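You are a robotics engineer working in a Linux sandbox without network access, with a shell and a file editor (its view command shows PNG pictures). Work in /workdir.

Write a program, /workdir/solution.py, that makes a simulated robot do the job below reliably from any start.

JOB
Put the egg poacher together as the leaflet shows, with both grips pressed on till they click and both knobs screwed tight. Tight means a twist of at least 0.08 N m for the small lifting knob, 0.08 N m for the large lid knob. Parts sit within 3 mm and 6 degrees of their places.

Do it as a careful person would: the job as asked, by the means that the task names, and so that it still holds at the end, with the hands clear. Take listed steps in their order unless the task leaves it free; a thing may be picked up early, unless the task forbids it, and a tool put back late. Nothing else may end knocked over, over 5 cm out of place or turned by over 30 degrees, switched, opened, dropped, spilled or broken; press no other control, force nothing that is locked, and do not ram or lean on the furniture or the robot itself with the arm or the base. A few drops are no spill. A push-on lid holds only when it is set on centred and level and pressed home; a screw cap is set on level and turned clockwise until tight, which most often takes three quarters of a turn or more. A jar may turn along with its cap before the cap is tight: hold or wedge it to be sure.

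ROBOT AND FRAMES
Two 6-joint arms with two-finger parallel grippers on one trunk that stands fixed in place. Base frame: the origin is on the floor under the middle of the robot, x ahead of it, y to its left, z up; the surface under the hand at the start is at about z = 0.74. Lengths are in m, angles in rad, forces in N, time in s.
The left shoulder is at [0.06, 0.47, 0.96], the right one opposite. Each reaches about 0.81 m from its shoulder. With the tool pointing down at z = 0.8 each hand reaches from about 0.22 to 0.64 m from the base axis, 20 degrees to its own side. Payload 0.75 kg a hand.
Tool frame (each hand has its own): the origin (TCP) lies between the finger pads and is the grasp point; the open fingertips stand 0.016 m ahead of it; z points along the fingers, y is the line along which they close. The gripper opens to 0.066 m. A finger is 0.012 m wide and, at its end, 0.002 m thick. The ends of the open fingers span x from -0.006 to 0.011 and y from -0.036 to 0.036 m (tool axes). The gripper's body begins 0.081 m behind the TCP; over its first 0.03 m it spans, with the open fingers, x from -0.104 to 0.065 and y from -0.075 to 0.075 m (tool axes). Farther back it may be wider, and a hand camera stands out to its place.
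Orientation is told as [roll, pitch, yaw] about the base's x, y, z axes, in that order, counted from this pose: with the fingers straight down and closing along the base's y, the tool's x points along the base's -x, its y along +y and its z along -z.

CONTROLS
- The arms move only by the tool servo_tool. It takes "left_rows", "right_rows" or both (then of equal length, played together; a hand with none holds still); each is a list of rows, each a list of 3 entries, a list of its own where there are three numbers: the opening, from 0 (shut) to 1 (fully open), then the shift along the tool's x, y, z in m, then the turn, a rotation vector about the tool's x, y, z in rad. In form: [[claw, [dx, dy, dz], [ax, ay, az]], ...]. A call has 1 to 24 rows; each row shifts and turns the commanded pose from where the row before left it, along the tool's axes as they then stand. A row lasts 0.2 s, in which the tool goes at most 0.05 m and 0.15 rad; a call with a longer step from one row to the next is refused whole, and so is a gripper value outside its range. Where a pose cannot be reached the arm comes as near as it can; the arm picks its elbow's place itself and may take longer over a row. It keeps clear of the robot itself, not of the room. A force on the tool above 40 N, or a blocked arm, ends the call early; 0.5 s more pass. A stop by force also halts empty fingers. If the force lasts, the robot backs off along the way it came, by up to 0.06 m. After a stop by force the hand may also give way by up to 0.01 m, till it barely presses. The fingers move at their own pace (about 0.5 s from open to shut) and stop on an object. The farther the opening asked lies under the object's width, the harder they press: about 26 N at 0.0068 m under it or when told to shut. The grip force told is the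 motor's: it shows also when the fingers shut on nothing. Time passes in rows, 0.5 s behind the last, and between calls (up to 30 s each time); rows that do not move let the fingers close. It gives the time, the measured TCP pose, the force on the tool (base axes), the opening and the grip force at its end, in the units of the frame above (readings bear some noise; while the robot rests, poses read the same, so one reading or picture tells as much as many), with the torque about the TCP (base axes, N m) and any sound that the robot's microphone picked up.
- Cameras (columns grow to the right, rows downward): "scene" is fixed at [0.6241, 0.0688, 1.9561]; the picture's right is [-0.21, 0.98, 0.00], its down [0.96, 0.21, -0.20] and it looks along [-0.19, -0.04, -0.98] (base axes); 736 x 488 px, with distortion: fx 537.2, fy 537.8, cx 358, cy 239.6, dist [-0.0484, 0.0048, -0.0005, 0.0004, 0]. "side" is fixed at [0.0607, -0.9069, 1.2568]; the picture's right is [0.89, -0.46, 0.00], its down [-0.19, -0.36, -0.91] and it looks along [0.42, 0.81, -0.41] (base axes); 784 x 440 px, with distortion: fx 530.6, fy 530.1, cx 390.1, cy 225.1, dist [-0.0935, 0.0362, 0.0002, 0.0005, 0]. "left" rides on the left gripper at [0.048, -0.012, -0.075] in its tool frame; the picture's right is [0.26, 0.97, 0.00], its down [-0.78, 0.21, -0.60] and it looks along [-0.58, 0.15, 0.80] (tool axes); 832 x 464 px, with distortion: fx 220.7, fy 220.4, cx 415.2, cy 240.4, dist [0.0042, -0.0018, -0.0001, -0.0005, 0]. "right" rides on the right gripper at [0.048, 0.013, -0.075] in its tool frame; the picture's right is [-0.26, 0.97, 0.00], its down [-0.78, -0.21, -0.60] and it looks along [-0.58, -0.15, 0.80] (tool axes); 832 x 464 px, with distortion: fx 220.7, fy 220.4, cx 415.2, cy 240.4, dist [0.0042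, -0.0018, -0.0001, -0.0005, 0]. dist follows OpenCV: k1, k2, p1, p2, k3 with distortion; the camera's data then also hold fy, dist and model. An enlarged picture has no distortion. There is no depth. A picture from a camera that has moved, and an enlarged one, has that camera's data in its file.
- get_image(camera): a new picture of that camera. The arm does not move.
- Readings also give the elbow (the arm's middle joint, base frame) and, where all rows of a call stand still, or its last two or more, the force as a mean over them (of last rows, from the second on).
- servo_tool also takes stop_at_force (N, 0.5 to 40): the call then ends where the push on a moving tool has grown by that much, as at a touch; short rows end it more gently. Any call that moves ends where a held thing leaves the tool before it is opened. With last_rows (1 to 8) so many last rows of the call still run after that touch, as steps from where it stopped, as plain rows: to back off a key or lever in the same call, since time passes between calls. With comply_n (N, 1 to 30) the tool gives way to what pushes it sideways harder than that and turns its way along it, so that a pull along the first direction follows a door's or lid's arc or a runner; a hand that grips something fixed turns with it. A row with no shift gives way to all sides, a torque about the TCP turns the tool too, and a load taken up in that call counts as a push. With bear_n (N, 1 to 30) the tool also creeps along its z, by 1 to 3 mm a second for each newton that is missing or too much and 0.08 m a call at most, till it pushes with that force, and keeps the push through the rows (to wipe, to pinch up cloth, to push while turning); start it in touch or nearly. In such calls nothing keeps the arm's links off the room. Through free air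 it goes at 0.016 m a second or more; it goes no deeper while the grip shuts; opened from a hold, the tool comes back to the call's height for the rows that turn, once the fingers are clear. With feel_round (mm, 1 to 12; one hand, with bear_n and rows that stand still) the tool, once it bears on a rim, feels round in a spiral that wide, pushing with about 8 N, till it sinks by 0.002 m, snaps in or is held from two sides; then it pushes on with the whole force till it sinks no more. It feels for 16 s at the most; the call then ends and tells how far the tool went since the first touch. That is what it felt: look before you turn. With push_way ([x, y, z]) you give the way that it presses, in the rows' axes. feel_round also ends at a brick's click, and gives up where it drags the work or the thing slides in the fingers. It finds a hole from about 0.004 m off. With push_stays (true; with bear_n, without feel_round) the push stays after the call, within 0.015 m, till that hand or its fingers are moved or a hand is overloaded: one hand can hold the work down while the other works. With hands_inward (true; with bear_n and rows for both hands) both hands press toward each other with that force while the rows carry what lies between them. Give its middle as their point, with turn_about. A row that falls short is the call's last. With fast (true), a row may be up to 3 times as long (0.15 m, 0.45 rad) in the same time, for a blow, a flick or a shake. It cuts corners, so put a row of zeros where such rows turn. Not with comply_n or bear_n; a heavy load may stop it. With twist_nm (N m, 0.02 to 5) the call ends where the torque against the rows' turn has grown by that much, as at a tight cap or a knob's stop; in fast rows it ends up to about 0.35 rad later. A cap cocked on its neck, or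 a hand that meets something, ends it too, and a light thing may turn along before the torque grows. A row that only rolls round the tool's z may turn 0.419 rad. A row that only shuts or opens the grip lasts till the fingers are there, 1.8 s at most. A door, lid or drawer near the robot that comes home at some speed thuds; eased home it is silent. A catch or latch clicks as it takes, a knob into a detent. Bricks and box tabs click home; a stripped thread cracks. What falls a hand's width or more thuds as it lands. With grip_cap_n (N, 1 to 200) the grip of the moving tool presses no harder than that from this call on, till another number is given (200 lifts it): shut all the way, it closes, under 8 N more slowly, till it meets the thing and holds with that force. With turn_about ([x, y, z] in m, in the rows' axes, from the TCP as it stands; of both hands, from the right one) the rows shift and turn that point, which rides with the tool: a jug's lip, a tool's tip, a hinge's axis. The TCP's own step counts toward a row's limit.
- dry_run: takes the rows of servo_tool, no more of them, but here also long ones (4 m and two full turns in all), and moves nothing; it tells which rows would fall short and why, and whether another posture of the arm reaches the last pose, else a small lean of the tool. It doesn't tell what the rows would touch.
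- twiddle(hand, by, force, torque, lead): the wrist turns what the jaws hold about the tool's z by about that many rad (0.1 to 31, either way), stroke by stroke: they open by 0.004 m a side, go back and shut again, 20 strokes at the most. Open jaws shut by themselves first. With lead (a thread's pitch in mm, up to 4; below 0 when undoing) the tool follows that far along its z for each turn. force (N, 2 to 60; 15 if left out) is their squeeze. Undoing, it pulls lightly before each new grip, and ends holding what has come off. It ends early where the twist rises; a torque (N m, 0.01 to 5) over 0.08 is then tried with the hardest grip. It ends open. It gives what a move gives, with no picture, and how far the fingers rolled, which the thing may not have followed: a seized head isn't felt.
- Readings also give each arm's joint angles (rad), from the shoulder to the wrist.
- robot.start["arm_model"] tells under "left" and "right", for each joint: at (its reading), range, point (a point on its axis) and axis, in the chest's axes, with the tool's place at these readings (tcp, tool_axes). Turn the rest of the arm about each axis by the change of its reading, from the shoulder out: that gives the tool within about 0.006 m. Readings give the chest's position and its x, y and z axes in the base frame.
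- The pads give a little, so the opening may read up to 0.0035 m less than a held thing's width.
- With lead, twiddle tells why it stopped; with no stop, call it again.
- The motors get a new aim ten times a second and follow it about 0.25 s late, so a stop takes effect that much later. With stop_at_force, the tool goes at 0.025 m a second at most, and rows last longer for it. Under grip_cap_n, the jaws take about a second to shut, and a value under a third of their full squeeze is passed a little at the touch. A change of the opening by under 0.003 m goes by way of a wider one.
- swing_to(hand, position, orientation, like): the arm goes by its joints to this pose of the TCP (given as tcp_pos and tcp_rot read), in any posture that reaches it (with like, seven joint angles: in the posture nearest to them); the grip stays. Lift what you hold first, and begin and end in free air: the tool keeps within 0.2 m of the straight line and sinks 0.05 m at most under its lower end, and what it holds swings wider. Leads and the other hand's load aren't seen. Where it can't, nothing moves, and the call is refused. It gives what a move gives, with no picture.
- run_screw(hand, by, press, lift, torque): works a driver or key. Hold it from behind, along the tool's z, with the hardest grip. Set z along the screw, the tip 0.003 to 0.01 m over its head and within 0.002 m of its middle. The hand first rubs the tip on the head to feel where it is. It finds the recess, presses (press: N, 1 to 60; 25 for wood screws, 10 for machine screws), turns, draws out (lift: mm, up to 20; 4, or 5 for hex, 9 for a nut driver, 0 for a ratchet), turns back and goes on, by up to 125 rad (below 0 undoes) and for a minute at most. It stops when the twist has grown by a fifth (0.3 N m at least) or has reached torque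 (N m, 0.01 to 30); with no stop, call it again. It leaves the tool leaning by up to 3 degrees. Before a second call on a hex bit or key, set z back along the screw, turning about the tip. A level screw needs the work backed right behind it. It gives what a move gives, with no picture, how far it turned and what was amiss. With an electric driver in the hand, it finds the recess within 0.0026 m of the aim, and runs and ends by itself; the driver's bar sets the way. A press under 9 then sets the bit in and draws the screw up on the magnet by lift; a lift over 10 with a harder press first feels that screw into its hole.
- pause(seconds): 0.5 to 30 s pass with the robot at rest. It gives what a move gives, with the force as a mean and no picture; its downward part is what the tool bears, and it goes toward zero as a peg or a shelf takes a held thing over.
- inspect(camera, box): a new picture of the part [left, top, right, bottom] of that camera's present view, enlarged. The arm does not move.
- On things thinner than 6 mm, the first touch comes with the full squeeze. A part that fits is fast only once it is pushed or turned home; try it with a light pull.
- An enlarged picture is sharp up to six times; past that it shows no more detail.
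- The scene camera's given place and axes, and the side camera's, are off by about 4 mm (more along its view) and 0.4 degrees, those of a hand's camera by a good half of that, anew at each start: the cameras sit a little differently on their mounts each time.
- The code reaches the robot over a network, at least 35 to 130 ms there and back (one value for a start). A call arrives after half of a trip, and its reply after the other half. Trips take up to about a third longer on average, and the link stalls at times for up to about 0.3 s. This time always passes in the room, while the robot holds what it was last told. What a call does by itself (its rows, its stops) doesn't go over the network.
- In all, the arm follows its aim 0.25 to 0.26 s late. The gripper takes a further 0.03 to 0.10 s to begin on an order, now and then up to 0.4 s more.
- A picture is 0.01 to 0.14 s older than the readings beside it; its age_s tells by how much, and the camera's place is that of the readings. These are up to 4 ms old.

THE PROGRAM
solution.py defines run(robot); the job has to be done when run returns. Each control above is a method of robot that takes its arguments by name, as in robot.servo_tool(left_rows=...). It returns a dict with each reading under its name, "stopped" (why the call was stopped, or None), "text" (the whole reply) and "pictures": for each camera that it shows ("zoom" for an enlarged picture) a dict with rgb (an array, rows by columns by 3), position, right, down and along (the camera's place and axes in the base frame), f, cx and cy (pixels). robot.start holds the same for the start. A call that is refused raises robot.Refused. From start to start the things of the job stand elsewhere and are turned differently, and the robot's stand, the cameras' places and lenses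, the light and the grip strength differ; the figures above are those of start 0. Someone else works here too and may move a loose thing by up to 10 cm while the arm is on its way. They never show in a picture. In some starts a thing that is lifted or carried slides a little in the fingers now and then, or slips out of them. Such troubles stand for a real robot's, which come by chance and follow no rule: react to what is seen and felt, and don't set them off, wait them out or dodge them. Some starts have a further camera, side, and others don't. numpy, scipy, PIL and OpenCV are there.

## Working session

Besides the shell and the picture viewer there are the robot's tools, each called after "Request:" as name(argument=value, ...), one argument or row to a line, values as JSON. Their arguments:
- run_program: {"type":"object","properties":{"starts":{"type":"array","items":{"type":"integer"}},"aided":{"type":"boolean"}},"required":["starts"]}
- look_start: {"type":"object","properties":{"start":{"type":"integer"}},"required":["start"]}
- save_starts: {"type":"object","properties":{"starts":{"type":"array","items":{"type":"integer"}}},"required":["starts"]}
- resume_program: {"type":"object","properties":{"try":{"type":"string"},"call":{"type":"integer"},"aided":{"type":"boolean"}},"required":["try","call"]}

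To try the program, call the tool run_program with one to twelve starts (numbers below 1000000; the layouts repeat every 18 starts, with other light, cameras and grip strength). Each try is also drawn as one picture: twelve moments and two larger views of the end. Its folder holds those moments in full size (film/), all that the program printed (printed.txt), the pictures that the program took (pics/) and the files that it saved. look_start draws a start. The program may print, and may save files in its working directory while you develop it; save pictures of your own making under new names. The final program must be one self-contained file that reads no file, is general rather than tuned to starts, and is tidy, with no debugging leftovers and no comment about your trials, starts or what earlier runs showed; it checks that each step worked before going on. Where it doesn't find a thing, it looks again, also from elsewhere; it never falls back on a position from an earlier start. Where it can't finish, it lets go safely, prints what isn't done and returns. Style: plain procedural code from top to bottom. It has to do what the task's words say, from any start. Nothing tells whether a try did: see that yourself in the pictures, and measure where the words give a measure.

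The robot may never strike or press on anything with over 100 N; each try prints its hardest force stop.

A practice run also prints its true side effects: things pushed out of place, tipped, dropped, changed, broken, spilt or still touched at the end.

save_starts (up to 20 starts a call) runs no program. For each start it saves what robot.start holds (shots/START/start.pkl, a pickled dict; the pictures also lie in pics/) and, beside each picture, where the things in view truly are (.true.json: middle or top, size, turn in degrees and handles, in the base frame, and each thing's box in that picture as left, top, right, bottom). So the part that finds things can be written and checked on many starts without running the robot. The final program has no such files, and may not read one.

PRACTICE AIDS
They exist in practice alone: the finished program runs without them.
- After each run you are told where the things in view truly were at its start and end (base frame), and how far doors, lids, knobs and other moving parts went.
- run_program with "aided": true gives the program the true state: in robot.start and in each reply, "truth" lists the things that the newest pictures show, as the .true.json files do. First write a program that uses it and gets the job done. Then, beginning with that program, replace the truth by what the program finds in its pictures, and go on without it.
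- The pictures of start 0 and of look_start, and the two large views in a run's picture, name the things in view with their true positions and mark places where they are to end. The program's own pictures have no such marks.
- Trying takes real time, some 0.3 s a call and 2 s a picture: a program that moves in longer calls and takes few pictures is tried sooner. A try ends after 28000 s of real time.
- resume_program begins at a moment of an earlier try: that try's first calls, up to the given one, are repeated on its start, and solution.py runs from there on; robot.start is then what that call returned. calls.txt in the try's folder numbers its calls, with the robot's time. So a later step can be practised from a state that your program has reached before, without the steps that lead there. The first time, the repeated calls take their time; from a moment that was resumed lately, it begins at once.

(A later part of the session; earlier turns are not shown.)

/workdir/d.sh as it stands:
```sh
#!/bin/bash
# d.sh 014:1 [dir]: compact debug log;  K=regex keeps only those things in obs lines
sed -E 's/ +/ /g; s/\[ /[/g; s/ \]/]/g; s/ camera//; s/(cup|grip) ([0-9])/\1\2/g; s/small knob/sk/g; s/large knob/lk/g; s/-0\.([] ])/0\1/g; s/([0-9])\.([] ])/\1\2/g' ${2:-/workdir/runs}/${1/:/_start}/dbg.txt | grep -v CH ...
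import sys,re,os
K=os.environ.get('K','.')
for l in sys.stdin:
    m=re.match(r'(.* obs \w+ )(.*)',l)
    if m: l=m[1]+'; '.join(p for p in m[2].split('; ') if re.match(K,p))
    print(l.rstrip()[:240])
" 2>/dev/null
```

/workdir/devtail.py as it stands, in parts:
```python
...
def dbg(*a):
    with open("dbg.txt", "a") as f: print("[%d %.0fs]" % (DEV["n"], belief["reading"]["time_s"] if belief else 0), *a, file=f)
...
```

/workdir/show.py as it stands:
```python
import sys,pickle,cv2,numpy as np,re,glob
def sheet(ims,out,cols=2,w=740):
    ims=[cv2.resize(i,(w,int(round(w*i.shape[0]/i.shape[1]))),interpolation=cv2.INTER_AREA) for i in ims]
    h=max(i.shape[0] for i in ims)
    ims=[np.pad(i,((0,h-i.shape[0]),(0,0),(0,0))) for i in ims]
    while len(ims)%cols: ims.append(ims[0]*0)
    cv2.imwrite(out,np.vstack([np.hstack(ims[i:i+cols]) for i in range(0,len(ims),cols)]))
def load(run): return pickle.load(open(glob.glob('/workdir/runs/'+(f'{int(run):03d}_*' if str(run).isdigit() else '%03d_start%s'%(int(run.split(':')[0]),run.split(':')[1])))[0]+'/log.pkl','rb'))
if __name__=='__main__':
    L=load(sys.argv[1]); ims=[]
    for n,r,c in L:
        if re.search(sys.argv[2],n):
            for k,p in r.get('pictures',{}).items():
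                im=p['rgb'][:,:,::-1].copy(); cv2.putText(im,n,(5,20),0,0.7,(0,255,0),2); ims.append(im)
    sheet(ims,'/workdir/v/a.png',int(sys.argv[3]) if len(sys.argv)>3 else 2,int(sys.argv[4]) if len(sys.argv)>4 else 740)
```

Request:
run_program(
  starts=[0,1,2,3,4,5,6,10,12,14],
)

```text
start 0: the program ran to its end; ended at 1139 s after 878 calls; force stops 0; side effects: poacher knob on the floor; picture: runs/022_start0/film.png
truly, at the start (base frame, m): poaching pan middle [0.523, 0.033, 0.784], turned -91.0 degrees; cup plate middle [0.55, 0.397, 0.764], turned 91.0 degrees; poaching cup middle [0.343, 0.387, 0.776], turned 170.0 degrees; poaching cup middle [0.353, 0.25, 0.776], turned 89.0 degrees; poaching cup middle [0.351, 0.15, 0.776], turned 89.0 degrees; poaching cup middle [0.348, -0.08, 0.776], turned -91.0 degrees; poaching cup middle [0.347, -0.18, 0.776], turned -91.0 degrees; poaching cup middle [0.309, -0.289, 0.776], turned 94.0 degrees; poacher lid middle [0.576, -0.344, 0.786], turned -1.0 degrees; pan grip middle [0.324, 0.476, 0.763], turned -113.0 degrees; pan grip middle [0.317, -0.375, 0.763], turned -78.0 degrees; small lifting knob middle [0.326, 0.08, 0.765], turned 55.0 degrees; large lid knob middle [0.347, -0.001, 0.766], turned -91.0 degrees; long beech board middle [0.478, 0.033, 0.746], turned -91.0 degrees
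truly, at the end (base frame, m): poaching pan middle [0.517, 0.033, 0.784], turned -91.0 degrees; cup plate middle [0.517, 0.033, 0.811], turned -91.0 degrees; poaching cup middle [0.592, 0.034, 0.799], turned -1.0 degrees; poaching cup middle [0.442, 0.033, 0.799], turned 179.0 degrees; poaching cup middle [0.556, 0.098, 0.799], turned 60.0 degrees; poaching cup middle [0.478, -0.032, 0.799], turned -122.0 degrees; poaching cup middle [0.48, 0.099, 0.799], turned 119.0 degrees; poaching cup middle [0.553, -0.033, 0.799], turned -61.0 degrees; poacher lid middle [0.516, 0.034, 0.844], turned 72.0 degrees; pan grip middle [0.521, 0.183, 0.814], turned -92.0 degrees; pan grip middle [0.514, -0.117, 0.814], turned 89.0 degrees; small lifting knob middle [0.517, 0.033, 0.827], turned 175.0 degrees; large lid knob middle [0.513, 0.225, 0.018], turned -91.0 degrees
test drop grip 1
Trying again: test drop.
Trying again: the cup 1 lies otherwise than planned.
test drop cup 6
Trying again: test drop.
test drop large knob
Trying again: test drop.
Trying again: the large knob is not where it was.
Trying again: the large knob is not where it was.
Trying again: the large knob is not where it was.
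Trying again: no hand can move the large knob.
Trying again: no hand can move the large knob.
Trying again: no hand can move the large knob.
Trying again: no hand can move the large knob.
Trying again: no hand can move the large knob.
Stopped: no hand can move the large knob. Not done: screwing on the lid knob, the last check.

start 1: the program ran to its end; ended at 1077 s after 804 calls; force stops 0; side effects: none; picture: runs/022_start1/film.png
truly, at the start (base frame, m): poaching pan middle [0.508, 0.005, 0.784], turned -90.0 degrees; cup plate middle [0.483, 0.431, 0.764], turned 87.0 degrees; poaching cup middle [0.298, 0.341, 0.776], turned 153.0 degrees; poaching cup middle [0.336, 0.222, 0.776], turned 90.0 degrees; poaching cup middle [0.336, 0.122, 0.776], turned 90.0 degrees; poaching cup middle [0.334, -0.108, 0.776], turned -90.0 degrees; poaching cup middle [0.333, -0.208, 0.776], turned -90.0 degrees; poaching cup middle [0.332, -0.308, 0.776], turned -90.0 degrees; poacher lid middle [0.538, -0.396, 0.787], turned -20.0 degrees; pan grip middle [0.31, 0.437, 0.763], turned 13.0 degrees; pan grip middle [0.272, -0.474, 0.751], turned -174.0 degrees; small lifting knob middle [0.316, 0.021, 0.765], turned 178.0 degrees; large lid knob middle [0.332, -0.029, 0.766], turned -90.0 degrees; long beech board middle [0.463, 0.006, 0.746], turned -90.0 degrees
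truly, at the end (base frame, m): poaching pan middle [0.508, 0.003, 0.784], turned -91.0 degrees; cup plate middle [0.507, 0.004, 0.811], turned -91.0 degrees; poaching cup middle [0.471, 0.07, 0.799], turned 119.0 degrees; poaching cup middle [0.545, 0.069, 0.799], turned 58.0 degrees; poaching cup middle [0.583, 0.002, 0.799], turned -1.0 degrees; poaching cup middle [0.468, -0.06, 0.799], turned -120.0 degrees; poaching cup middle [0.543, -0.063, 0.799], turned -61.0 degrees; poaching cup middle [0.432, 0.005, 0.799], turned 180.0 degrees; poacher lid middle [0.509, 0.005, 0.844], turned -59.0 degrees; pan grip middle [0.51, 0.153, 0.814], turned -91.0 degrees; pan grip middle [0.507, -0.147, 0.814], turned 90.0 degrees; small lifting knob middle [0.507, 0.004, 0.827], turned 62.0 degrees; large lid knob middle [0.509, 0.005, 0.884], turned -84.0 degrees
test drop small knob
Trying again: test drop.
Trying again: the cup 4 is not where it was.
Trying again: the cup 5 lies otherwise than planned.
test drop lid
Trying again: test drop.
Trying again: the plate is out of its place.
Trying again: the plate is out of its place.
Trying again: the plate is out of its place.
Trying again: the plate is out of its place.
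Trying again: the plate is out of its place.
Trying again: the plate is out of its place.
Trying again: the plate is out of its place.
Trying again: the plate is out of its place.
Trying again: the plate is out of its place.
Stopped: the plate is out of its place. Not done: the last check.

start 2: the program ran to its end; ended at 500 s after 376 calls; force stops 0; side effects: poacher grip1 on the floor; picture: runs/022_start2/film.png
truly, at the start (base frame, m): poaching pan middle [0.554, 0.006, 0.784], turned 82.0 degrees; cup plate middle [0.562, 0.35, 0.764], turned 94.0 degrees; poaching cup middle [0.319, 0.497, 0.764], turned -32.0 degrees; poaching cup middle [0.335, 0.214, 0.776], turned 92.0 degrees; poaching cup middle [0.338, 0.114, 0.776], turned 92.0 degrees; poaching cup middle [0.349, -0.071, 0.776], turned 165.0 degrees; poaching cup middle [0.347, -0.216, 0.776], turned -88.0 degrees; poaching cup middle [0.35, -0.316, 0.776], turned -88.0 degrees; poacher lid middle [0.581, -0.385, 0.786], turned 116.0 degrees; pan grip middle [0.391, 0.383, 0.763], turned 55.0 degrees; pan grip middle [0.327, -0.431, 0.763], turned -33.0 degrees; small lifting knob middle [0.344, 0.293, 0.765], turned 74.0 degrees; large lid knob middle [0.319, 0.029, 0.766], turned 58.0 degrees; long beech board middle [0.469, 0.002, 0.746], turned -88.0 degrees
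truly, at the end (base frame, m): poaching pan middle [0.554, 0.006, 0.784], turned 82.0 degrees; cup plate middle [0.562, 0.35, 0.764], turned 94.0 degrees; poaching cup middle [0.319, 0.497, 0.764], turned -32.0 degrees; poaching cup middle [0.335, 0.214, 0.776], turned 92.0 degrees; poaching cup middle [0.338, 0.114, 0.776], turned 92.0 degrees; poaching cup middle [0.349, -0.071, 0.776], turned 165.0 degrees; poaching cup middle [0.347, -0.216, 0.776], turned -88.0 degrees; poaching cup middle [0.35, -0.316, 0.776], turned -88.0 degrees; poacher lid middle [0.581, -0.385, 0.786], turned 116.0 degrees; pan grip middle [0.391, 0.383, 0.763], turned 55.0 degrees; pan grip middle [0.095, -0.27, 0.011], turned -84.0 degrees; small lifting knob middle [0.344, 0.293, 0.765], turned 74.0 degrees; large lid knob middle [0.319, 0.029, 0.766], turned 58.0 degrees
test drop grip 1
Trying again: test drop.
Trying again: the grip 1 is not where it was.
Trying again: the grip 1 is not where it was.
Trying again: the grip 1 is not where it was.
Trying again: the grip 1 is not where it was.
Trying again: the grip 1 is not where it was.
Trying again: the grip 1 is not where it was.
Trying again: the grip 1 is not where it was.
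Trying again: the grip 1 is not where it was.
Stopped: the grip 1 is not where it was. Not done: pressing on the first grip, pressing on the second grip, laying in the cup plate, screwing on the lifting knob, setting in the cups, putting on the lid, screwing on the lid knob, the last check.

start 3: the program ran to its end; ended at 647 s after 522 calls; force stops 0; side effects: none; picture: runs/022_start3/film.png
truly, at the start (base frame, m): poaching pan middle [0.528, 0.062, 0.784], turned -93.0 degrees; cup plate middle [0.537, 0.404, 0.764], turned 104.0 degrees; poaching cup middle [0.342, 0.34, 0.776], turned 90.0 degrees; poaching cup middle [0.342, 0.24, 0.776], turned 90.0 degrees; poaching cup middle [0.342, 0.14, 0.776], turned 90.0 degrees; poaching cup middle [0.342, -0.09, 0.776], turned -90.0 degrees; poaching cup middle [0.342, -0.19, 0.776], turned -90.0 degrees; poaching cup middle [0.358, -0.294, 0.776], turned 153.0 degrees; poacher lid middle [0.587, -0.364, 0.785], turned -104.0 degrees; pan grip middle [0.346, 0.53, 0.751], turned -75.0 degrees; pan grip middle [0.355, -0.48, 0.751], turned 140.0 degrees; small lifting knob middle [0.34, 0.061, 0.765], turned -90.0 degrees; large lid knob middle [0.51, -0.157, 0.766], turned 93.0 degrees; long beech board middle [0.47, 0.025, 0.746], turned -90.0 degrees
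truly, at the end (base frame, m): poaching pan middle [0.524, 0.062, 0.784], turned -92.0 degrees; cup plate middle [0.523, 0.062, 0.811], turned -32.0 degrees; poaching cup middle [0.372, 0.245, 0.78], turned 74.0 degrees; poaching cup middle [0.488, 0.128, 0.799], turned 118.0 degrees; poaching cup middle [0.562, 0.126, 0.799], turned 59.0 degrees; poaching cup middle [0.342, -0.09, 0.776], turned -90.0 degrees; poaching cup middle [0.342, -0.19, 0.776], turned -90.0 degrees; poaching cup middle [0.358, -0.294, 0.776], turned 153.0 degrees; poacher lid middle [0.588, -0.364, 0.785], turned -104.0 degrees; pan grip middle [0.53, 0.212, 0.814], turned -93.0 degrees; pan grip middle [0.517, -0.088, 0.814], turned -93.0 degrees; small lifting knob middle [0.523, 0.062, 0.827], turned -173.0 degrees; large lid knob middle [0.51, -0.157, 0.766], turned 93.0 degrees
test drop small knob
Trying again: test drop.
test drop cup 4
Trying again: test drop.
Trying again: no hand can move the cup 4.
Trying again: no hand can move the cup 4.
Trying again: no hand can move the cup 4.
Trying again: no hand can move the cup 4.
Trying again: no hand can move the cup 4.
Trying again: no hand can move the cup 4.
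Trying again: no hand can move the cup 4.
Trying again: no hand can move the cup 4.
Stopped: no hand can move the cup 4. Not done: setting in the cups, putting on the lid, screwing on the lid knob, the last check.

start 4: the program ran to its end; ended at 1122 s after 792 calls; force stops 0; side effects: none; picture: runs/022_start4/film.png
truly, at the start (base frame, m): poaching pan middle [0.473, 0.077, 0.784], turned -90.0 degrees; cup plate middle [0.475, 0.392, 0.764], turned -90.0 degrees; poaching cup middle [0.299, 0.392, 0.776], turned 90.0 degrees; poaching cup middle [0.299, 0.292, 0.776], turned 90.0 degrees; poaching cup middle [0.3, 0.192, 0.776], turned 90.0 degrees; poaching cup middle [0.3, -0.038, 0.776], turned -90.0 degrees; poaching cup middle [0.3, -0.138, 0.776], turned -90.0 degrees; poaching cup middle [0.3, -0.238, 0.776], turned -90.0 degrees; poacher lid middle [0.547, -0.298, 0.785], turned -91.0 degrees; pan grip middle [0.307, 0.522, 0.763], turned -60.0 degrees; pan grip middle [0.363, -0.402, 0.758], turned -165.0 degrees; small lifting knob middle [0.365, -0.151, 0.765], turned -115.0 degrees; large lid knob middle [0.298, 0.041, 0.766], turned -90.0 degrees; long beech board middle [0.428, 0.077, 0.746], turned -90.0 degrees
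truly, at the end (base frame, m): poaching pan middle [0.474, 0.055, 0.784], turned -81.0 degrees; cup plate middle [0.475, 0.056, 0.811], turned -141.0 degrees; poaching cup middle [0.4, 0.045, 0.799], turned -171.0 degrees; poaching cup middle [0.503, 0.127, 0.799], turned 68.0 degrees; poaching cup middle [0.55, 0.068, 0.799], turned 9.0 degrees; poaching cup middle [0.448, -0.014, 0.799], turned -111.0 degrees; poaching cup middle [0.427, 0.115, 0.799], turned 128.0 degrees; poaching cup middle [0.524, -0.003, 0.799], turned -81.0 degrees; poacher lid middle [0.473, 0.056, 0.844], turned 131.0 degrees; pan grip middle [0.452, 0.204, 0.814], turned -82.0 degrees; pan grip middle [0.497, -0.093, 0.814], turned -81.0 degrees; small lifting knob middle [0.475, 0.056, 0.827], turned 86.0 degrees; large lid knob middle [0.473, 0.056, 0.884], turned -133.0 degrees; long beech board middle [0.428, 0.077, 0.746], turned -90.0 degrees
test drop grip 1
Trying again: test drop.
test drop small knob
Trying again: test drop.
test drop lid
Trying again: test drop.
The poacher is put together.

start 5: the program ran to its end; ended at 1141 s after 877 calls; force stops 0; side effects: none; picture: runs/022_start5/film.png
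truly, at the start (base frame, m): poaching pan middle [0.565, 0.075, 0.784], turned -90.0 degrees; cup plate middle [0.595, 0.424, 0.764], turned 87.0 degrees; poaching cup middle [0.378, 0.458, 0.776], turned 151.0 degrees; poaching cup middle [0.378, 0.292, 0.776], turned 56.0 degrees; poaching cup middle [0.353, 0.148, 0.776], turned -88.0 degrees; poaching cup middle [0.392, -0.04, 0.776], turned -90.0 degrees; poaching cup middle [0.382, -0.25, 0.776], turned -17.0 degrees; poaching cup middle [0.355, -0.401, 0.764], turned 0.0 degrees; poacher lid middle [0.614, -0.295, 0.787], turned 173.0 degrees; pan grip middle [0.427, 0.563, 0.751], turned 7.0 degrees; pan grip middle [0.42, -0.167, 0.763], turned 112.0 degrees; small lifting knob middle [0.329, 0.08, 0.753], turned -102.0 degrees; large lid knob middle [0.39, 0.039, 0.766], turned -90.0 degrees; long beech board middle [0.52, 0.075, 0.746], turned -90.0 degrees
truly, at the end (base frame, m): poaching pan middle [0.549, 0.023, 0.784], turned -87.0 degrees; cup plate middle [0.548, 0.024, 0.811], turned 32.0 degrees; poaching cup middle [0.508, 0.087, 0.799], turned 123.0 degrees; poaching cup middle [0.473, 0.021, 0.799], turned -177.0 degrees; poaching cup middle [0.417, 0.087, 0.776], turned -146.0 degrees; poaching cup middle [0.59, -0.041, 0.799], turned -58.0 degrees; poaching cup middle [0.625, 0.025, 0.799], turned 3.0 degrees; poaching cup middle [0.513, -0.044, 0.799], turned -118.0 degrees; poacher lid middle [0.614, -0.295, 0.787], turned 173.0 degrees; pan grip middle [0.543, 0.173, 0.814], turned -88.0 degrees; pan grip middle [0.556, -0.127, 0.814], turned 93.0 degrees; small lifting knob middle [0.548, 0.024, 0.827], turned -146.0 degrees; large lid knob middle [0.39, 0.038, 0.766], turned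 -89.0 degrees
test drop plate
Trying again: test drop.
Trying again: the cup 2 is not where it was.
test drop cup 3
Trying again: test drop.
Trying again: no hand can move the cup 3.
Trying again: no hand can move the cup 3.
Trying again: no hand can move the cup 3.
Trying again: no hand can move the cup 3.
Trying again: no hand can move the cup 3.
Trying again: no hand can move the cup 3.
Trying again: no hand can move the cup 3.
Trying again: no hand can move the cup 3.
Trying again: no hand can move the cup 3.
Stopped: no hand can move the cup 3. Not done: setting in the cups, putting on the lid, screwing on the lid knob, the last check.

start 6: the program ran to its end; ended at 1032 s after 863 calls; force stops 0; side effects: none; picture: runs/022_start6/film.png
truly, at the start (base frame, m): poaching pan middle [0.515, 0.025, 0.784], turned -90.0 degrees; cup plate middle [0.55, 0.379, 0.764], turned 155.0 degrees; poaching cup middle [0.319, 0.347, 0.776], turned 101.0 degrees; poaching cup middle [0.327, 0.245, 0.776], turned -21.0 degrees; poaching cup middle [0.342, 0.14, 0.776], turned 90.0 degrees; poaching cup middle [0.342, -0.09, 0.776], turned -90.0 degrees; poaching cup middle [0.342, -0.19, 0.776], turned -90.0 degrees; poaching cup middle [0.312, -0.307, 0.776], turned 56.0 degrees; poacher lid middle [0.515, -0.293, 0.787], turned -90.0 degrees; pan grip middle [0.274, 0.466, 0.753], turned -69.0 degrees; pan grip middle [0.336, -0.412, 0.763], turned 14.0 degrees; small lifting knob middle [0.34, 0.061, 0.765], turned -90.0 degrees; large lid knob middle [0.34, -0.011, 0.766], turned -90.0 degrees; long beech board middle [0.47, 0.025, 0.746], turned -90.0 degrees
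truly, at the end (base frame, m): poaching pan middle [0.51, 0.024, 0.784], turned -90.0 degrees; cup plate middle [0.51, 0.025, 0.811], turned 90.0 degrees; poaching cup middle [0.472, 0.09, 0.799], turned 124.0 degrees; poaching cup middle [0.585, 0.024, 0.799], turned 0.0 degrees; poaching cup middle [0.548, 0.09, 0.799], turned 60.0 degrees; poaching cup middle [0.473, -0.041, 0.799], turned -120.0 degrees; poaching cup middle [0.435, 0.025, 0.799], turned -179.0 degrees; poaching cup middle [0.548, -0.041, 0.799], turned -60.0 degrees; poacher lid middle [0.509, 0.025, 0.844], turned -104.0 degrees; pan grip middle [0.509, 0.174, 0.814], turned -90.0 degrees; pan grip middle [0.511, -0.126, 0.814], turned 90.0 degrees; small lifting knob middle [0.51, 0.025, 0.827], turned 146.0 degrees; large lid knob middle [0.313, 0.003, 0.766], turned -93.0 degrees
test drop grip 1
Trying again: test drop.
Trying again: the cup 2 lies otherwise than planned.
test drop cup 2
Trying again: test drop.
test drop large knob
Trying again: test drop.
Trying again: no hand can move the large knob.
Trying again: no hand can move the large knob.
Trying again: no hand can move the large knob.
Trying again: no hand can move the large knob.
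Trying again: no hand can move the large knob.
Trying again: no hand can move the large knob.
Trying again: no hand can move the large knob.
Trying again: no hand can move the large knob.
Stopped: no hand can move the large knob. Not done: screwing on the lid knob, the last check.

start 10: the program ran to its end; ended at 409 s after 360 calls; force stops 0; side effects: none; picture: runs/022_start10/film.png
truly, at the start (base frame, m): poaching pan middle [0.522, 0.021, 0.784], turned -92.0 degrees; cup plate middle [0.587, 0.421, 0.764], turned -50.0 degrees; poaching cup middle [0.36, 0.342, 0.776], turned 88.0 degrees; poaching cup middle [0.357, 0.242, 0.776], turned 88.0 degrees; poaching cup middle [0.329, 0.15, 0.776], turned 18.0 degrees; poaching cup middle [0.345, -0.088, 0.776], turned -92.0 degrees; poaching cup middle [0.341, -0.188, 0.776], turned -92.0 degrees; poaching cup middle [0.338, -0.288, 0.776], turned -92.0 degrees; poacher lid middle [0.511, -0.297, 0.787], turned -92.0 degrees; pan grip middle [0.376, 0.486, 0.761], turned 157.0 degrees; pan grip middle [0.338, -0.378, 0.763], turned -92.0 degrees; small lifting knob middle [0.323, 0.052, 0.765], turned -26.0 degrees; large lid knob middle [0.346, -0.009, 0.766], turned -92.0 degrees; long beech board middle [0.477, 0.023, 0.746], turned -92.0 degrees
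truly, at the end (base frame, m): poaching pan middle [0.522, 0.021, 0.784], turned -92.0 degrees; cup plate middle [0.587, 0.421, 0.764], turned -50.0 degrees; poaching cup middle [0.36, 0.342, 0.776], turned 88.0 degrees; poaching cup middle [0.357, 0.242, 0.776], turned 88.0 degrees; poaching cup middle [0.329, 0.15, 0.776], turned 18.0 degrees; poaching cup middle [0.345, -0.088, 0.776], turned -92.0 degrees; poaching cup middle [0.341, -0.188, 0.776], turned -92.0 degrees; poaching cup middle [0.338, -0.288, 0.776], turned -92.0 degrees; poacher lid middle [0.511, -0.297, 0.787], turned -92.0 degrees; pan grip middle [0.376, 0.486, 0.761], turned 157.0 degrees; pan grip middle [0.401, -0.077, 0.763], turned 0.0 degrees; small lifting knob middle [0.323, 0.052, 0.765], turned -26.0 degrees; large lid knob middle [0.346, -0.009, 0.766], turned -92.0 degrees
test drop grip 1
Trying again: test drop.
Trying again: the grip 1 is not where it was.
Trying again: no hand can move the grip 1.
Trying again: no hand can move the grip 1.
Trying again: no hand can move the grip 1.
Trying again: no hand can move the grip 1.
Trying again: no hand can move the grip 1.
Trying again: no hand can move the grip 1.
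Trying again: no hand can move the grip 1.
Stopped: no hand can move the grip 1. Not done: pressing on the first grip, pressing on the second grip, laying in the cup plate, screwing on the lifting knob, setting in the cups, putting on the lid, screwing on the lid knob, the last check.

start 12: the program ran to its end; ended at 348 s after 309 calls; force stops 0; side effects: none; picture: runs/022_start12/film.png
truly, at the start (base frame, m): poaching pan middle [0.512, 0.025, 0.784], turned -89.0 degrees; cup plate middle [0.559, 0.359, 0.764], turned 6.0 degrees; poaching cup middle [0.315, 0.371, 0.776], turned 67.0 degrees; poaching cup middle [0.315, 0.259, 0.776], turned 176.0 degrees; poaching cup middle [0.323, 0.08, 0.776], turned -143.0 degrees; poaching cup middle [0.31, -0.096, 0.776], turned -3.0 degrees; poaching cup middle [0.342, -0.192, 0.776], turned -89.0 degrees; poaching cup middle [0.334, -0.289, 0.776], turned -99.0 degrees; poacher lid middle [0.528, -0.382, 0.787], turned 92.0 degrees; pan grip middle [0.351, 0.568, 0.751], turned 135.0 degrees; pan grip middle [0.315, -0.373, 0.763], turned 114.0 degrees; small lifting knob middle [0.42, -0.181, 0.765], turned 68.0 degrees; large lid knob middle [0.335, 0.176, 0.766], turned -80.0 degrees; long beech board middle [0.467, 0.025, 0.746], turned -89.0 degrees
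truly, at the end (base frame, m): poaching pan middle [0.512, 0.025, 0.784], turned -89.0 degrees; cup plate middle [0.559, 0.359, 0.764], turned 6.0 degrees; poaching cup middle [0.315, 0.371, 0.776], turned 67.0 degrees; poaching cup middle [0.315, 0.259, 0.776], turned 176.0 degrees; poaching cup middle [0.323, 0.08, 0.776], turned -143.0 degrees; poaching cup middle [0.31, -0.096, 0.776], turned -3.0 degrees; poaching cup middle [0.342, -0.192, 0.776], turned -89.0 degrees; poaching cup middle [0.334, -0.288, 0.776], turned -99.0 degrees; poacher lid middle [0.528, -0.382, 0.787], turned 92.0 degrees; pan grip middle [0.351, 0.568, 0.751], turned 135.0 degrees; pan grip middle [0.381, -0.298, 0.763], turned 163.0 degrees; small lifting knob middle [0.42, -0.181, 0.765], turned 68.0 degrees; large lid knob middle [0.335, 0.176, 0.766], turned -80.0 degrees
test drop grip 1
Trying again: test drop.
Trying again: no hand can move the grip 1.
Trying again: no hand can move the grip 1.
Trying again: no hand can move the grip 1.
Trying again: no hand can move the grip 1.
Trying again: no hand can move the grip 1.
Trying again: no hand can move the grip 1.
Trying again: no hand can move the grip 1.
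Trying again: no hand can move the grip 1.
Stopped: no hand can move the grip 1. Not done: pressing on the first grip, pressing on the second grip, laying in the cup plate, screwing on the lifting knob, setting in the cups, putting on the lid, screwing on the lid knob, the last check.

start 14: the program ran to its end; ended at 1092 s after 877 calls; force stops 0; side effects: poacher knob on the floor; picture: runs/022_start14/film.png
truly, at the start (base frame, m): poaching pan middle [0.565, 0.025, 0.784], turned -90.0 degrees; cup plate middle [0.628, 0.394, 0.764], turned -13.0 degrees; poaching cup middle [0.392, 0.34, 0.776], turned 90.0 degrees; poaching cup middle [0.392, 0.24, 0.776], turned 90.0 degrees; poaching cup middle [0.354, 0.15, 0.776], turned -77.0 degrees; poaching cup middle [0.392, -0.09, 0.776], turned -90.0 degrees; poaching cup middle [0.392, -0.19, 0.776], turned -90.0 degrees; poaching cup middle [0.373, -0.282, 0.776], turned 111.0 degrees; poacher lid middle [0.594, -0.294, 0.787], turned -171.0 degrees; pan grip middle [0.446, 0.433, 0.763], turned -158.0 degrees; pan grip middle [0.37, -0.476, 0.751], turned 85.0 degrees; small lifting knob middle [0.335, 0.036, 0.753], turned 165.0 degrees; large lid knob middle [0.39, -0.011, 0.766], turned -90.0 degrees; long beech board middle [0.52, 0.025, 0.746], turned -90.0 degrees
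truly, at the end (base frame, m): poaching pan middle [0.557, 0.022, 0.784], turned -91.0 degrees; cup plate middle [0.557, 0.023, 0.811], turned -151.0 degrees; poaching cup middle [0.595, 0.088, 0.799], turned 59.0 degrees; poaching cup middle [0.521, 0.089, 0.799], turned 119.0 degrees; poaching cup middle [0.633, 0.022, 0.799], turned -1.0 degrees; poaching cup middle [0.519, -0.043, 0.799], turned -121.0 degrees; poaching cup middle [0.594, -0.043, 0.799], turned -62.0 degrees; poaching cup middle [0.481, 0.024, 0.799], turned 179.0 degrees; poacher lid middle [0.558, 0.021, 0.844], turned -113.0 degrees; pan grip middle [0.558, 0.172, 0.814], turned 89.0 degrees; pan grip middle [0.555, -0.128, 0.814], turned -90.0 degrees; small lifting knob middle [0.557, 0.023, 0.827], turned 59.0 degrees; large lid knob middle [0.445, 0.039, 0.014], turned -93.0 degrees
test drop grip 1
Trying again: test drop.
test drop cup 5
Trying again: test drop.
test drop large knob
Trying again: test drop.
Trying again: the large knob is not where it was.
Trying again: the large knob is not where it was.
Trying again: the large knob is not where it was.
Trying again: stopped in row 10 (left hand): the arm was blocked (upper arm on something outside); the commanded pose is now the measured one.
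Trying again: stopped in row 2 (left hand): the arm was blocked (upper arm on something outside); the commanded pose is now the measured one.
Trying again: stopped in row 2 (left hand): the arm was blocked; the commanded pose is now the measured one.
Trying again: stopped in row 3 (left hand): the arm was blocked (upper arm on something outside); the commanded pose is now the measured one.
Trying again: stopped in row 3 (left hand): the arm was blocked (upper arm on something outside); the commanded pose is now the measured one.
Stopped: stopped in row 2 (left hand): the arm was blocked; the commanded pose is now the measured one. Not done: screwing on the lid knob, the last check.
```

```bash
cd /workdir; python3 - <<'EOF'
import cv2,glob,numpy as np
from show import sheet
ims=[]
for s in (3,5,6,10,12,14):
    f=sorted(glob.glob(f'runs/022_start{s}/film/*'))
    im=cv2.imread([x for x in f][-1] if 0 else f[11]); cv2.putText(im,str(s),(5,25),0,0.9,(0,255,0),2); ims.append(im)
print(f)
sheet(ims,'v/a.png',3,600)
EOF
for s in 3 5 6 10 12 14; do echo == $s; ./d.sh 022:$s | grep -E "DROP |\] find|REST|MISHAP" | awk '/DROP /{buf=""} {buf=buf"\n"$0} END{print buf}' | cut -c1-130 | head -$((s==14?20:7)); done
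```

```text
['runs/022_start14/film/00_0s.png', 'runs/022_start14/film/01_46s.png', 'runs/022_start14/film/02_96s.png', 'runs/022_start14/film/03_145s.png', 'runs/022_start14/film/04_224s.png', 'runs/022_start14/film/05_349s.png', 'runs/022_start14/film/06_537s.png', 'runs/022_start14/film/07_705s.png', 'runs/022_start14/film/08_837s.png', 'runs/022_start14/film/09_980s.png', 'runs/022_start14/film/10_1036s.png', 'runs/022_start14/film/11_1092s.png']
== 3

[389 548s] DROP cup4 0.4 [395.87 217.78 797.63]
[391 550s] MISHAP test drop
[402 560s] find cup4 0.70 (array([775., -104., 778]), 107, 164, 0)
[408 560s] REST cup4 None cost inf [362.75 407.42 791.76] 164 164
[408 560s] MISHAP no hand can move the cup4
[421 560s] find cup4 0.80 None
== 5

[451 626s] DROP cup3 0.65 [435.05 74.98 834.04]
[453 628s] MISHAP test drop
[460 636s] find cup3 0.94 (array([425., 84., 752]), -33, 1, 0)
[580 776s] REST cup3 None cost inf [410.83 454.51 752] 0 0
[580 776s] MISHAP no hand can move the cup3
[612 815s] REST cup3 None cost inf [410.84 454.52 752] 0 0
== 6

[725 923s] DROP lk 0.5 [400.51 2.73 863.89]
[727 925s] MISHAP test drop
[738 933s] find lk 0.60 None
[746 933s] find lk 0.60 None
[756 946s] find lk 0.60 None
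[764 946s] find lk 0.60 None
== 10

[50 78s] DROP grip1 0.7 [465.34 -201.62 826.86]
[52 82s] MISHAP test drop
[58 89s] find grip1 0.97 (array([433., -102., 751]), -1, 1, 45)
[80 110s] REST grip1 right cost 1.3 [422.15 -120.13 775.16] 180 180
[108 144s] find grip1 0.90 (array([421., -122., 751]), 0, 1, 1)
[130 166s] REST grip1 right cost 0.3 [422.04 -120.09 775.16] 180 180
== 12

[52 78s] DROP grip1 0.35 [384.13 -297.76 806.92]
[54 81s] MISHAP test drop
[61 89s] find grip1 0.97 (array([385., -299., 752]), -17, 1, 29)
[83 110s] REST grip1 None cost inf [418.94 228.31 751.16] 0 0
[83 110s] MISHAP no hand can move the grip1
[111 139s] REST grip1 None cost inf [418.93 228.29 751.16] 0 0
== 14

[758 972s] DROP lk 1.0 [553.8 19.96 901.41]
[760 975s] MISHAP test drop
[770 982s] find lk 0.60 None
[778 982s] find lk 0.60 None
[788 995s] find lk 0.60 None
[796 995s] find lk 0.60 None
[803 995s] find lk 0.60 None
[812 1017s] find lk 0.62 (array([554., 111., 840]), 0, 17, 26)
[816 1029s] MISHAP the lk is not where it was
[827 1036s] find lk 0.70 None
[830 1046s] MISHAP the lk is not where it was
[839 1052s] find lk 0.60 None
[847 1052s] find lk 0.60 None
[857 1066s] find lk 0.60 None
[865 1066s] find lk 0.63 (array([308., 491., 760]), -34, 90, 0)
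[866 1066s] REST lk left cost 1.4 [414.76 405.72 756.72] 90 15
[869 1081s] MISHAP the lk is not where it was
[871 1086s] MISHAP stopped in row 10 (left hand): the arm was blocked (upper arm on something outside); the commanded pose is now 
[872 1086s] MISHAP stopped in row 2 (left hand): the arm was blocked (upper arm on something outside); the commanded pose is now t
```

View /workdir/v/a.png

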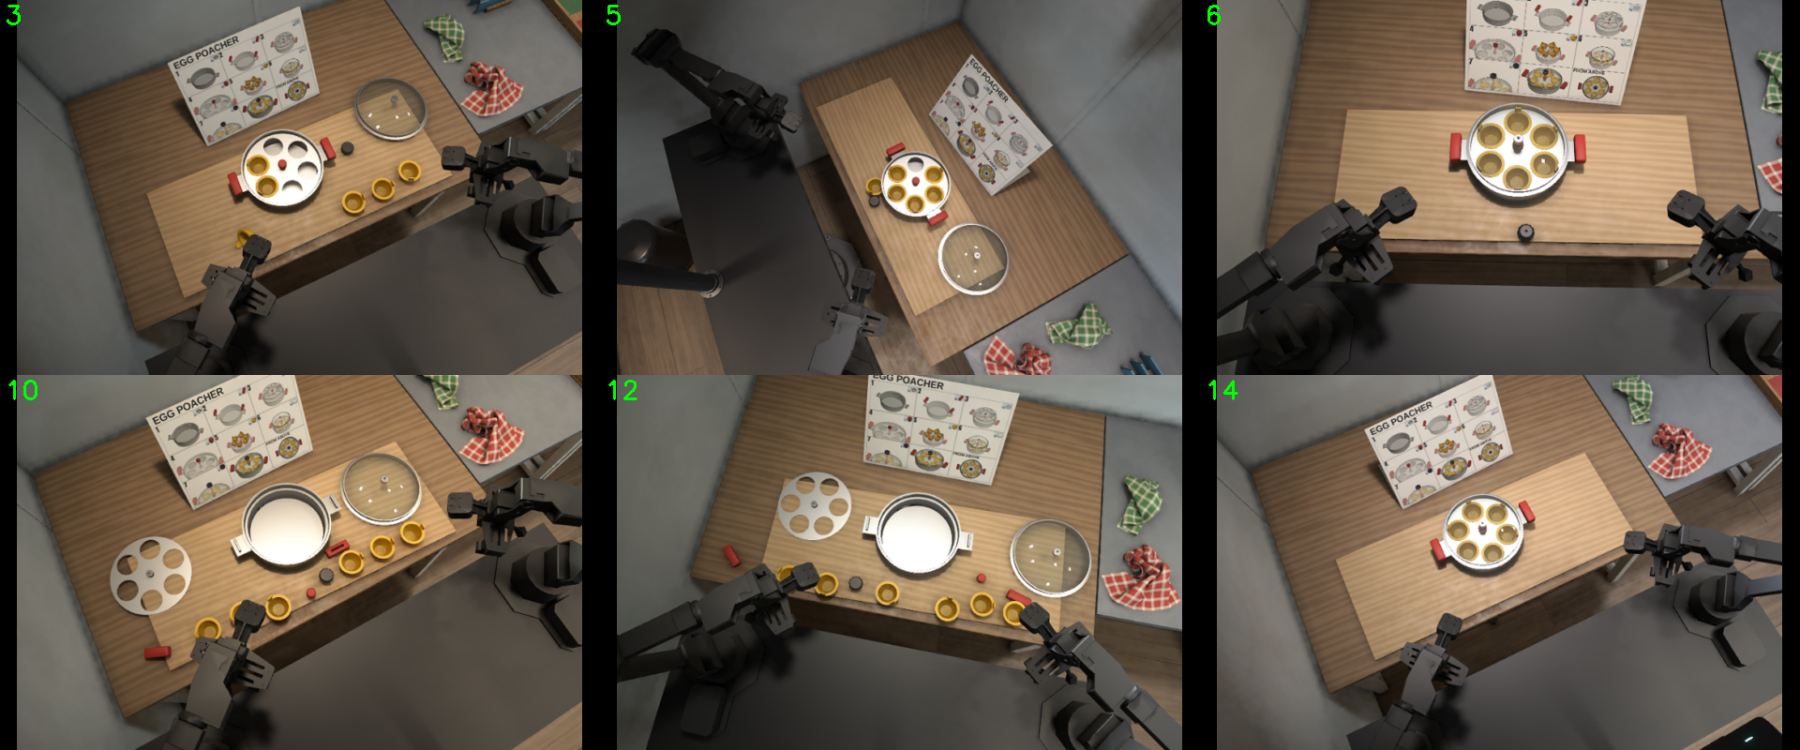

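```bash
cd /workdir && cat src/c_arm.py | sed -n 1,54p; python3 - <<'EOF'
import pickle,numpy as np
f=open('runs/022_start14/rec.pkl','rb'); i=-1
while True:
    try: n,kw,r=pickle.load(f)
    except Exception: break
    i+=1
    if i>=855 and n=='servo_tool' and 'left_rows' in kw: print(i,len(kw['left_rows']),r['left_tcp_pos'],r['left_tcp_rot'],r['left_joint angles'],r['left_elbow'],r['left_force'],(r['stopped'] or '')[:18])
EOF
```

```text
# ---------------------------------------------------------------- the arms' geometry

FULL_OPENING = 0.066
TOOL_DOWN = np.diag([-1.0, 1.0, -1.0])
SHOULDER = {hand: np.array([0.06, 0.47 * SIDE[hand], 0.96]) for hand in HANDS}
UPPER_ARM = np.array([0.0596, 0.0, 0.3])
FOREARM = 0.3
WRIST_TO_TCP = 0.1997
JOINT_AXES = np.eye(3)[[2, 1, 1, 2, 1, 2]]
JOINT_LINKS = np.array([0 * UP, UPPER_ARM, FOREARM * UP, 0 * UP, 0 * UP, WRIST_TO_TCP * UP])
JOINT_LOW = np.array([-3.054, -1.815, 0.035, -3.054, -1.833, -3.054])
JOINT_HIGH = np.array([3.054, 1.222, 3.107, 3.054, 2.199, 3.054])


def read_pose(reading, hand):
    axes = Rotation.from_euler("xyz", reading[hand + "_tcp_rot"]).as_matrix() @ TOOL_DOWN
    return frame(reading[hand + "_tcp_pos"], axes)


def read_joints(reading, hand):
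    return solve_arm(hand, read_pose(reading, hand))


def arm_chain(hand, joints):
    """A point on each joint's axis, the axes, and the tool's pose."""
    place, axes, points, ways = SHOULDER[hand], np.eye(3), [], []
    for angle, axis, link in zip(joints, JOINT_AXES, JOINT_LINKS):
        points.append(place)
        ways.append(axes @ axis)
        axes = axes @ turn(angle * axis)
        place = place + axes @ link
    return np.array(points), np.array(ways), frame(place, axes)


def arm_jacobian(hand, joints):
    points, ways, tool = arm_chain(hand, joints)
    return np.c_[np.cross(ways, tool[:3, 3] - points), ways].T


def wrist_offset(hand, pose):
    return pose[:3, 3] - WRIST_TO_TCP * pose[:3, 2] - SHOULDER[hand]


def solve_arm(hand, pose):
    """The joint angles for a tool pose, with the elbow up; the arm is stretched toward what it cannot reach."""
    wrist, upper = wrist_offset(hand, pose), length(UPPER_ARM)
    bend = np.arccos(np.clip((wrist @ wrist - upper ** 2 - FOREARM ** 2) / (2 * upper * FOREARM), -1, 1))
    slant = np.arctan2(length(wrist[:2]), wrist[2]) - np.arctan2(FOREARM * np.sin(bend), upper + FOREARM * np.cos(bend))
    waist, crank = np.arctan2(wrist[1], wrist[0]), np.arctan2(UPPER_ARM[0], UPPER_ARM[2])
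    rest = (turn_z(waist) @ turn([0, slant + bend, 0])).T @ pose[:3, :3]
    return np.array([waist, slant - crank, bend + crank, np.arctan2(rest[1, 2], rest[0, 2]),
                     np.arccos(np.clip(rest[2, 2], -1, 1)), np.arctan2(rest[2, 1], -rest[2, 0])])


868 11 [0.2986, 0.492, 0.8331] [-0.082, -0.475, -0.543] [-0.456, -0.099, 0.0, 2.683, 0.925, 0.564, -1.819] [0.0875, 0.4849, 1.2635] [-0.2, 2.0, 1.4] 
870 5 [0.296, 0.4956, 0.876] [-0.072, -0.466, -0.535] [-0.464, -0.284, 0.0, 2.634, 0.684, 0.716, -1.527] [0.0354, 0.4578, 1.2619] [-0.4, 0.7, -2.7] 
871 15 [0.2087, 0.3723, 1.0193] [0.073, -0.244, -0.88] [0.583, -0.794, 0.0, 2.365, 0.0, 1.318, -0.29] [-0.0811, 0.5633, 1.215] [4.1, -2.1, 1.5] stopped in row 10 
872 8 [0.211, 0.376, 1.0243] [0.084, -0.234, -0.826] [0.588, -0.787, 0.0, 2.344, -0.028, 1.339, -0.225] [-0.0833, 0.5648, 1.2135] [0.2, -0.9, 0.8] stopped in row 2 (
873 8 [0.2145, 0.3799, 1.0288] [0.101, -0.222, -0.768] [0.599, -0.777, 0.0, 2.325, -0.065, 1.36, -0.152] [-0.0769, 0.5666, 1.2153] [1.0, -0.2, 2.0] stopped in row 2 (
874 8 [0.2175, 0.3863, 1.0334] [0.131, -0.207, -0.71] [0.613, -0.768, 0.0, 2.306, -0.113, 1.389, -0.077] [-0.0745, 0.565, 1.2186] [3.8, 5.5, 0.1] stopped in row 3 (
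875 8 [0.2191, 0.3883, 1.0374] [0.14, -0.201, -0.663] [0.621, -0.759, 0.0, 2.288, -0.133, 1.408, -0.021] [-0.0739, 0.5643, 1.2184] [0.7, 0.4, 2.1] stopped in row 3 (
876 8 [0.2196, 0.3897, 1.0413] [0.147, -0.192, -0.634] [0.63, -0.752, 0.0, 2.271, -0.147, 1.431, 0.016] [-0.0701, 0.5631, 1.2192] [0.8, -2.0, 1.9] stopped in row 2 (
877 4 [0.2047, 0.3094, 1.0246] [0.03, 0.007, -0.808] [0.864, -0.463, 0.0, 2.135, -0.03, 1.478, 0.058] [0.0081, 0.5297, 1.2551] [-0.8, 2.4, -1.7] 
```

```bash
cd /workdir && cat > el.py <<'EOF'
import pickle,numpy as np,glob,re,sys
for d in sorted(glob.glob('runs/%s_start*'%sys.argv[1])):
    f=open(d+'/rec.pkl','rb'); i=-1; E=[]
    by=float(re.search(r'find board \S+ \(array\(\[ *[-\d.]+, *([-\d.]+)',open(d+'/dbg.txt').read())[1])/1000
    while True:
        try: n,kw,r=pickle.load(f)
        except Exception: break
        i+=1
        if 'left_elbow' in r: E.append([i,*r['left_elbow'],*r['right_elbow']])
    E=np.array(E); k=E[:,2].argmax(); m=E[:,5].argmin()
    print(d[5:],'L %d %.3f x%.2f'%(E[k,0],E[k,2]-by,E[:,1].min()),'R %d %.3f x%.2f'%(E[m,0],by-E[m,5],E[:,4].min()),end=' | ')
EOF
python3 el.py '02[01]'
```

```text
020_start0 L 603 0.496 x0.01 R 120 0.574 x0.00 | 020_start10 L 588 0.512 x0.01 R 534 0.555 x0.01 | 020_start11 L 24 0.532 x0.01 R 30 0.532 x0.01 | 020_start12 L 674 0.508 x0.01 R 157 0.556 x0.01 | 020_start13 L 790 0.518 x0.01 R 328 0.546 x0.01 | 020_start14 L 671 0.510 x0.01 R 507 0.558 x0.01 | 020_start16 L 86 0.532 x0.01 R 59 0.532 x0.01 | 020_start3 L 61 0.497 x0.01 R 111 0.567 x0.01 | 020_start4 L 1246 0.459 x0.01 R 179 0.609 x0.01 | 020_start5 L 813 0.466 x0.01 R 105 0.598 x0.01 | 020_start6 L 97 0.516 x0.01 R 640 0.560 x0.01 | 020_start9 L 83 0.517 x-0.03 R 690 0.554 x0.01 | 021_start17 L 23 0.510 x0.00 R 169 0.556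 x0.01 | 021_start19 L 395 0.529 x0.01 R 464 0.533 x0.01 | 021_start20 L 773 0.532 x0.01 R 728 0.534 x0.01 | 021_start22 L 28 0.459 x0.01 R 178 0.611 x0.01 | 021_start25 L 495 0.511 x0.01 R 542 0.558 x0.01 | 021_start26 L 455 0.481 x0.01 R 118 0.584 x0.01 | 021_start27 L 95 0.515 x-0.04 R 571 0.558 x0.00 | 021_start29 L 66 0.525 x0.01 R 40 0.538 x0.01 | 021_start31 L 536 0.510 x0.01 R 121 0.555 x0.01 | 021_start32 L 650 0.519 x0.01 R 172 0.552 x0.01 | 021_start33 L 76 0.517 x-0.04 R 562 0.550 x0.01 | 021_start34 L 489 0.541 x0.01 R 489 0.526 x0.01 | 
```

```bash
cd /workdir && sed -n '/^SHAPES/,/^def /p' src/b_shapes.py | head -40; ./d.sh 022:3 | awk '/DROP cup4/,/REST/' | grep cand | cut -c1-80;  ./d.sh 022:6 | awk '/DROP lk/,/REST/' | grep -E "cand|find" | cut -c1-80 | head -8; python3 raw.py 3 500 0.7 022:3:397,398,399 022:6:733,734,735
```

```text
SHAPES = {
    "board": shape(blocks=[box((0, 0, 6), (350, 900, 12), 2.5)], tint="light"),
    "pan": shape([lathe([(0, 0), (106.5, 0), (112.6, 6), (112.6, 43), (119.8, 45), (119.8, 62), (124, 63.7), (124, 64),
                         (119, 64), (117, 61), (117, 47), (110, 47), (110, 8), (106, 4), (0, 4)],
                        sharp=(7, 8, 10, 11, 13))],
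                 [part for side in (-1, 1) for part in (box((side * 139.3, 0, 50.2), (46, 53.9, 3.4), 0.6),
                                                        box((side * 150, 0, 57), (5.4, 39.8, 13), 0.8))]),
    "plate": shape([lathe([(0, 0), (115.3, 0), (115.3, 2.9), (9.8, 2.9), (9.8, 14.2), (8.8, 15.2), (2.9, 15.2),
                           (2.9, 24), (2, 25), (0, 25)], sharp=(2,), holes=HOLES)]
                   + [lathe([(HOLE_RADIUS + 0.1, 2.9), (HOLE_RADIUS, 2.9), (HOLE_RADIUS, 0), (HOLE_RADIUS + 0.1, 0)],
                            sharp=(1,), at=at) for at in HOLES]),
    "lid": shape([lathe([(113, 0), (116, 0), (116, 8), (123.9, 9.2), (123.9, 9.6), (115.7, 11.6), (115.7, 21.1),
                         (112.7, 21.3), (113, 0), (116, 0)], sharp=(4, 6, 7)),
                  lathe([(0, 48.2), (10.8, 48.2), (10.8, 59.8), (9.8, 60.8), (2.9, 60.8), (2.9, 68.8), (2, 69.8),
                         (0, 69.8)])]),
    "cup": shape([lathe([(0, 0), (16.7, 0), (23.3, 6), (28, 17), (29, 27.3), (34.9, 27.3), (34.9, 29.1), (27.4, 29.1),
                         (25.5, 17), (21, 7), (16, 2), (0, 2)], sharp=(6, 7))],
                 [box((31, 0, 37.9), (3.7, 15.8, 20), 1)], "yellow"),
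    "grip": shape(blocks=[box((0, 0, 11), (26, 70, 22), 4.2)], tint="red"),
    "small knob": shape([lathe([(0, 0), (9, 0), (9, 4.6), (13, 10.2), (13, 23), (10, 26), (0, 26)], sharp=(5,))],
                        tint="red"),
    "large knob": shape([lathe([(0, 0), (10.5, 0), (10.5, 5), (20, 10.4), (20, 24.8), (17, 28), (0, 28)], sharp=(5,))],
                        tint="grey"),
}


def spread(start, end, spacing):
[397 560s] cand cup4 0.35 [375 239 790] 164
[398 560s] cand cup4 0.39 [705 -685 778] 164
[399 560s] cand cup4 0.70 [774 -104 779] 164
[400 560s] cand cup4 0.32 [490 -630 778] 164
[401 560s] cand cup4 0.50 [774 24 740] 1
[402 560s] cand cup4 0.41 [603 58 774] 0
[733 933s] cand lk 0.47 [299 7 772] 90
[734 933s] cand lk 0.42 [314 4 752] 0
[735 933s] cand lk 0.55 [726 -199 745] 1
[736 933s] cand lk 0.32 [728 -676 760] 90
[737 933s] cand lk 0.42 [703 -660 760] 90
[738 933s] cand lk 0.26 [487 -605 740] 0
[738 933s] find lk 0.60 None
[741 933s] cand lk 0.44 [319 0 754] 18
```

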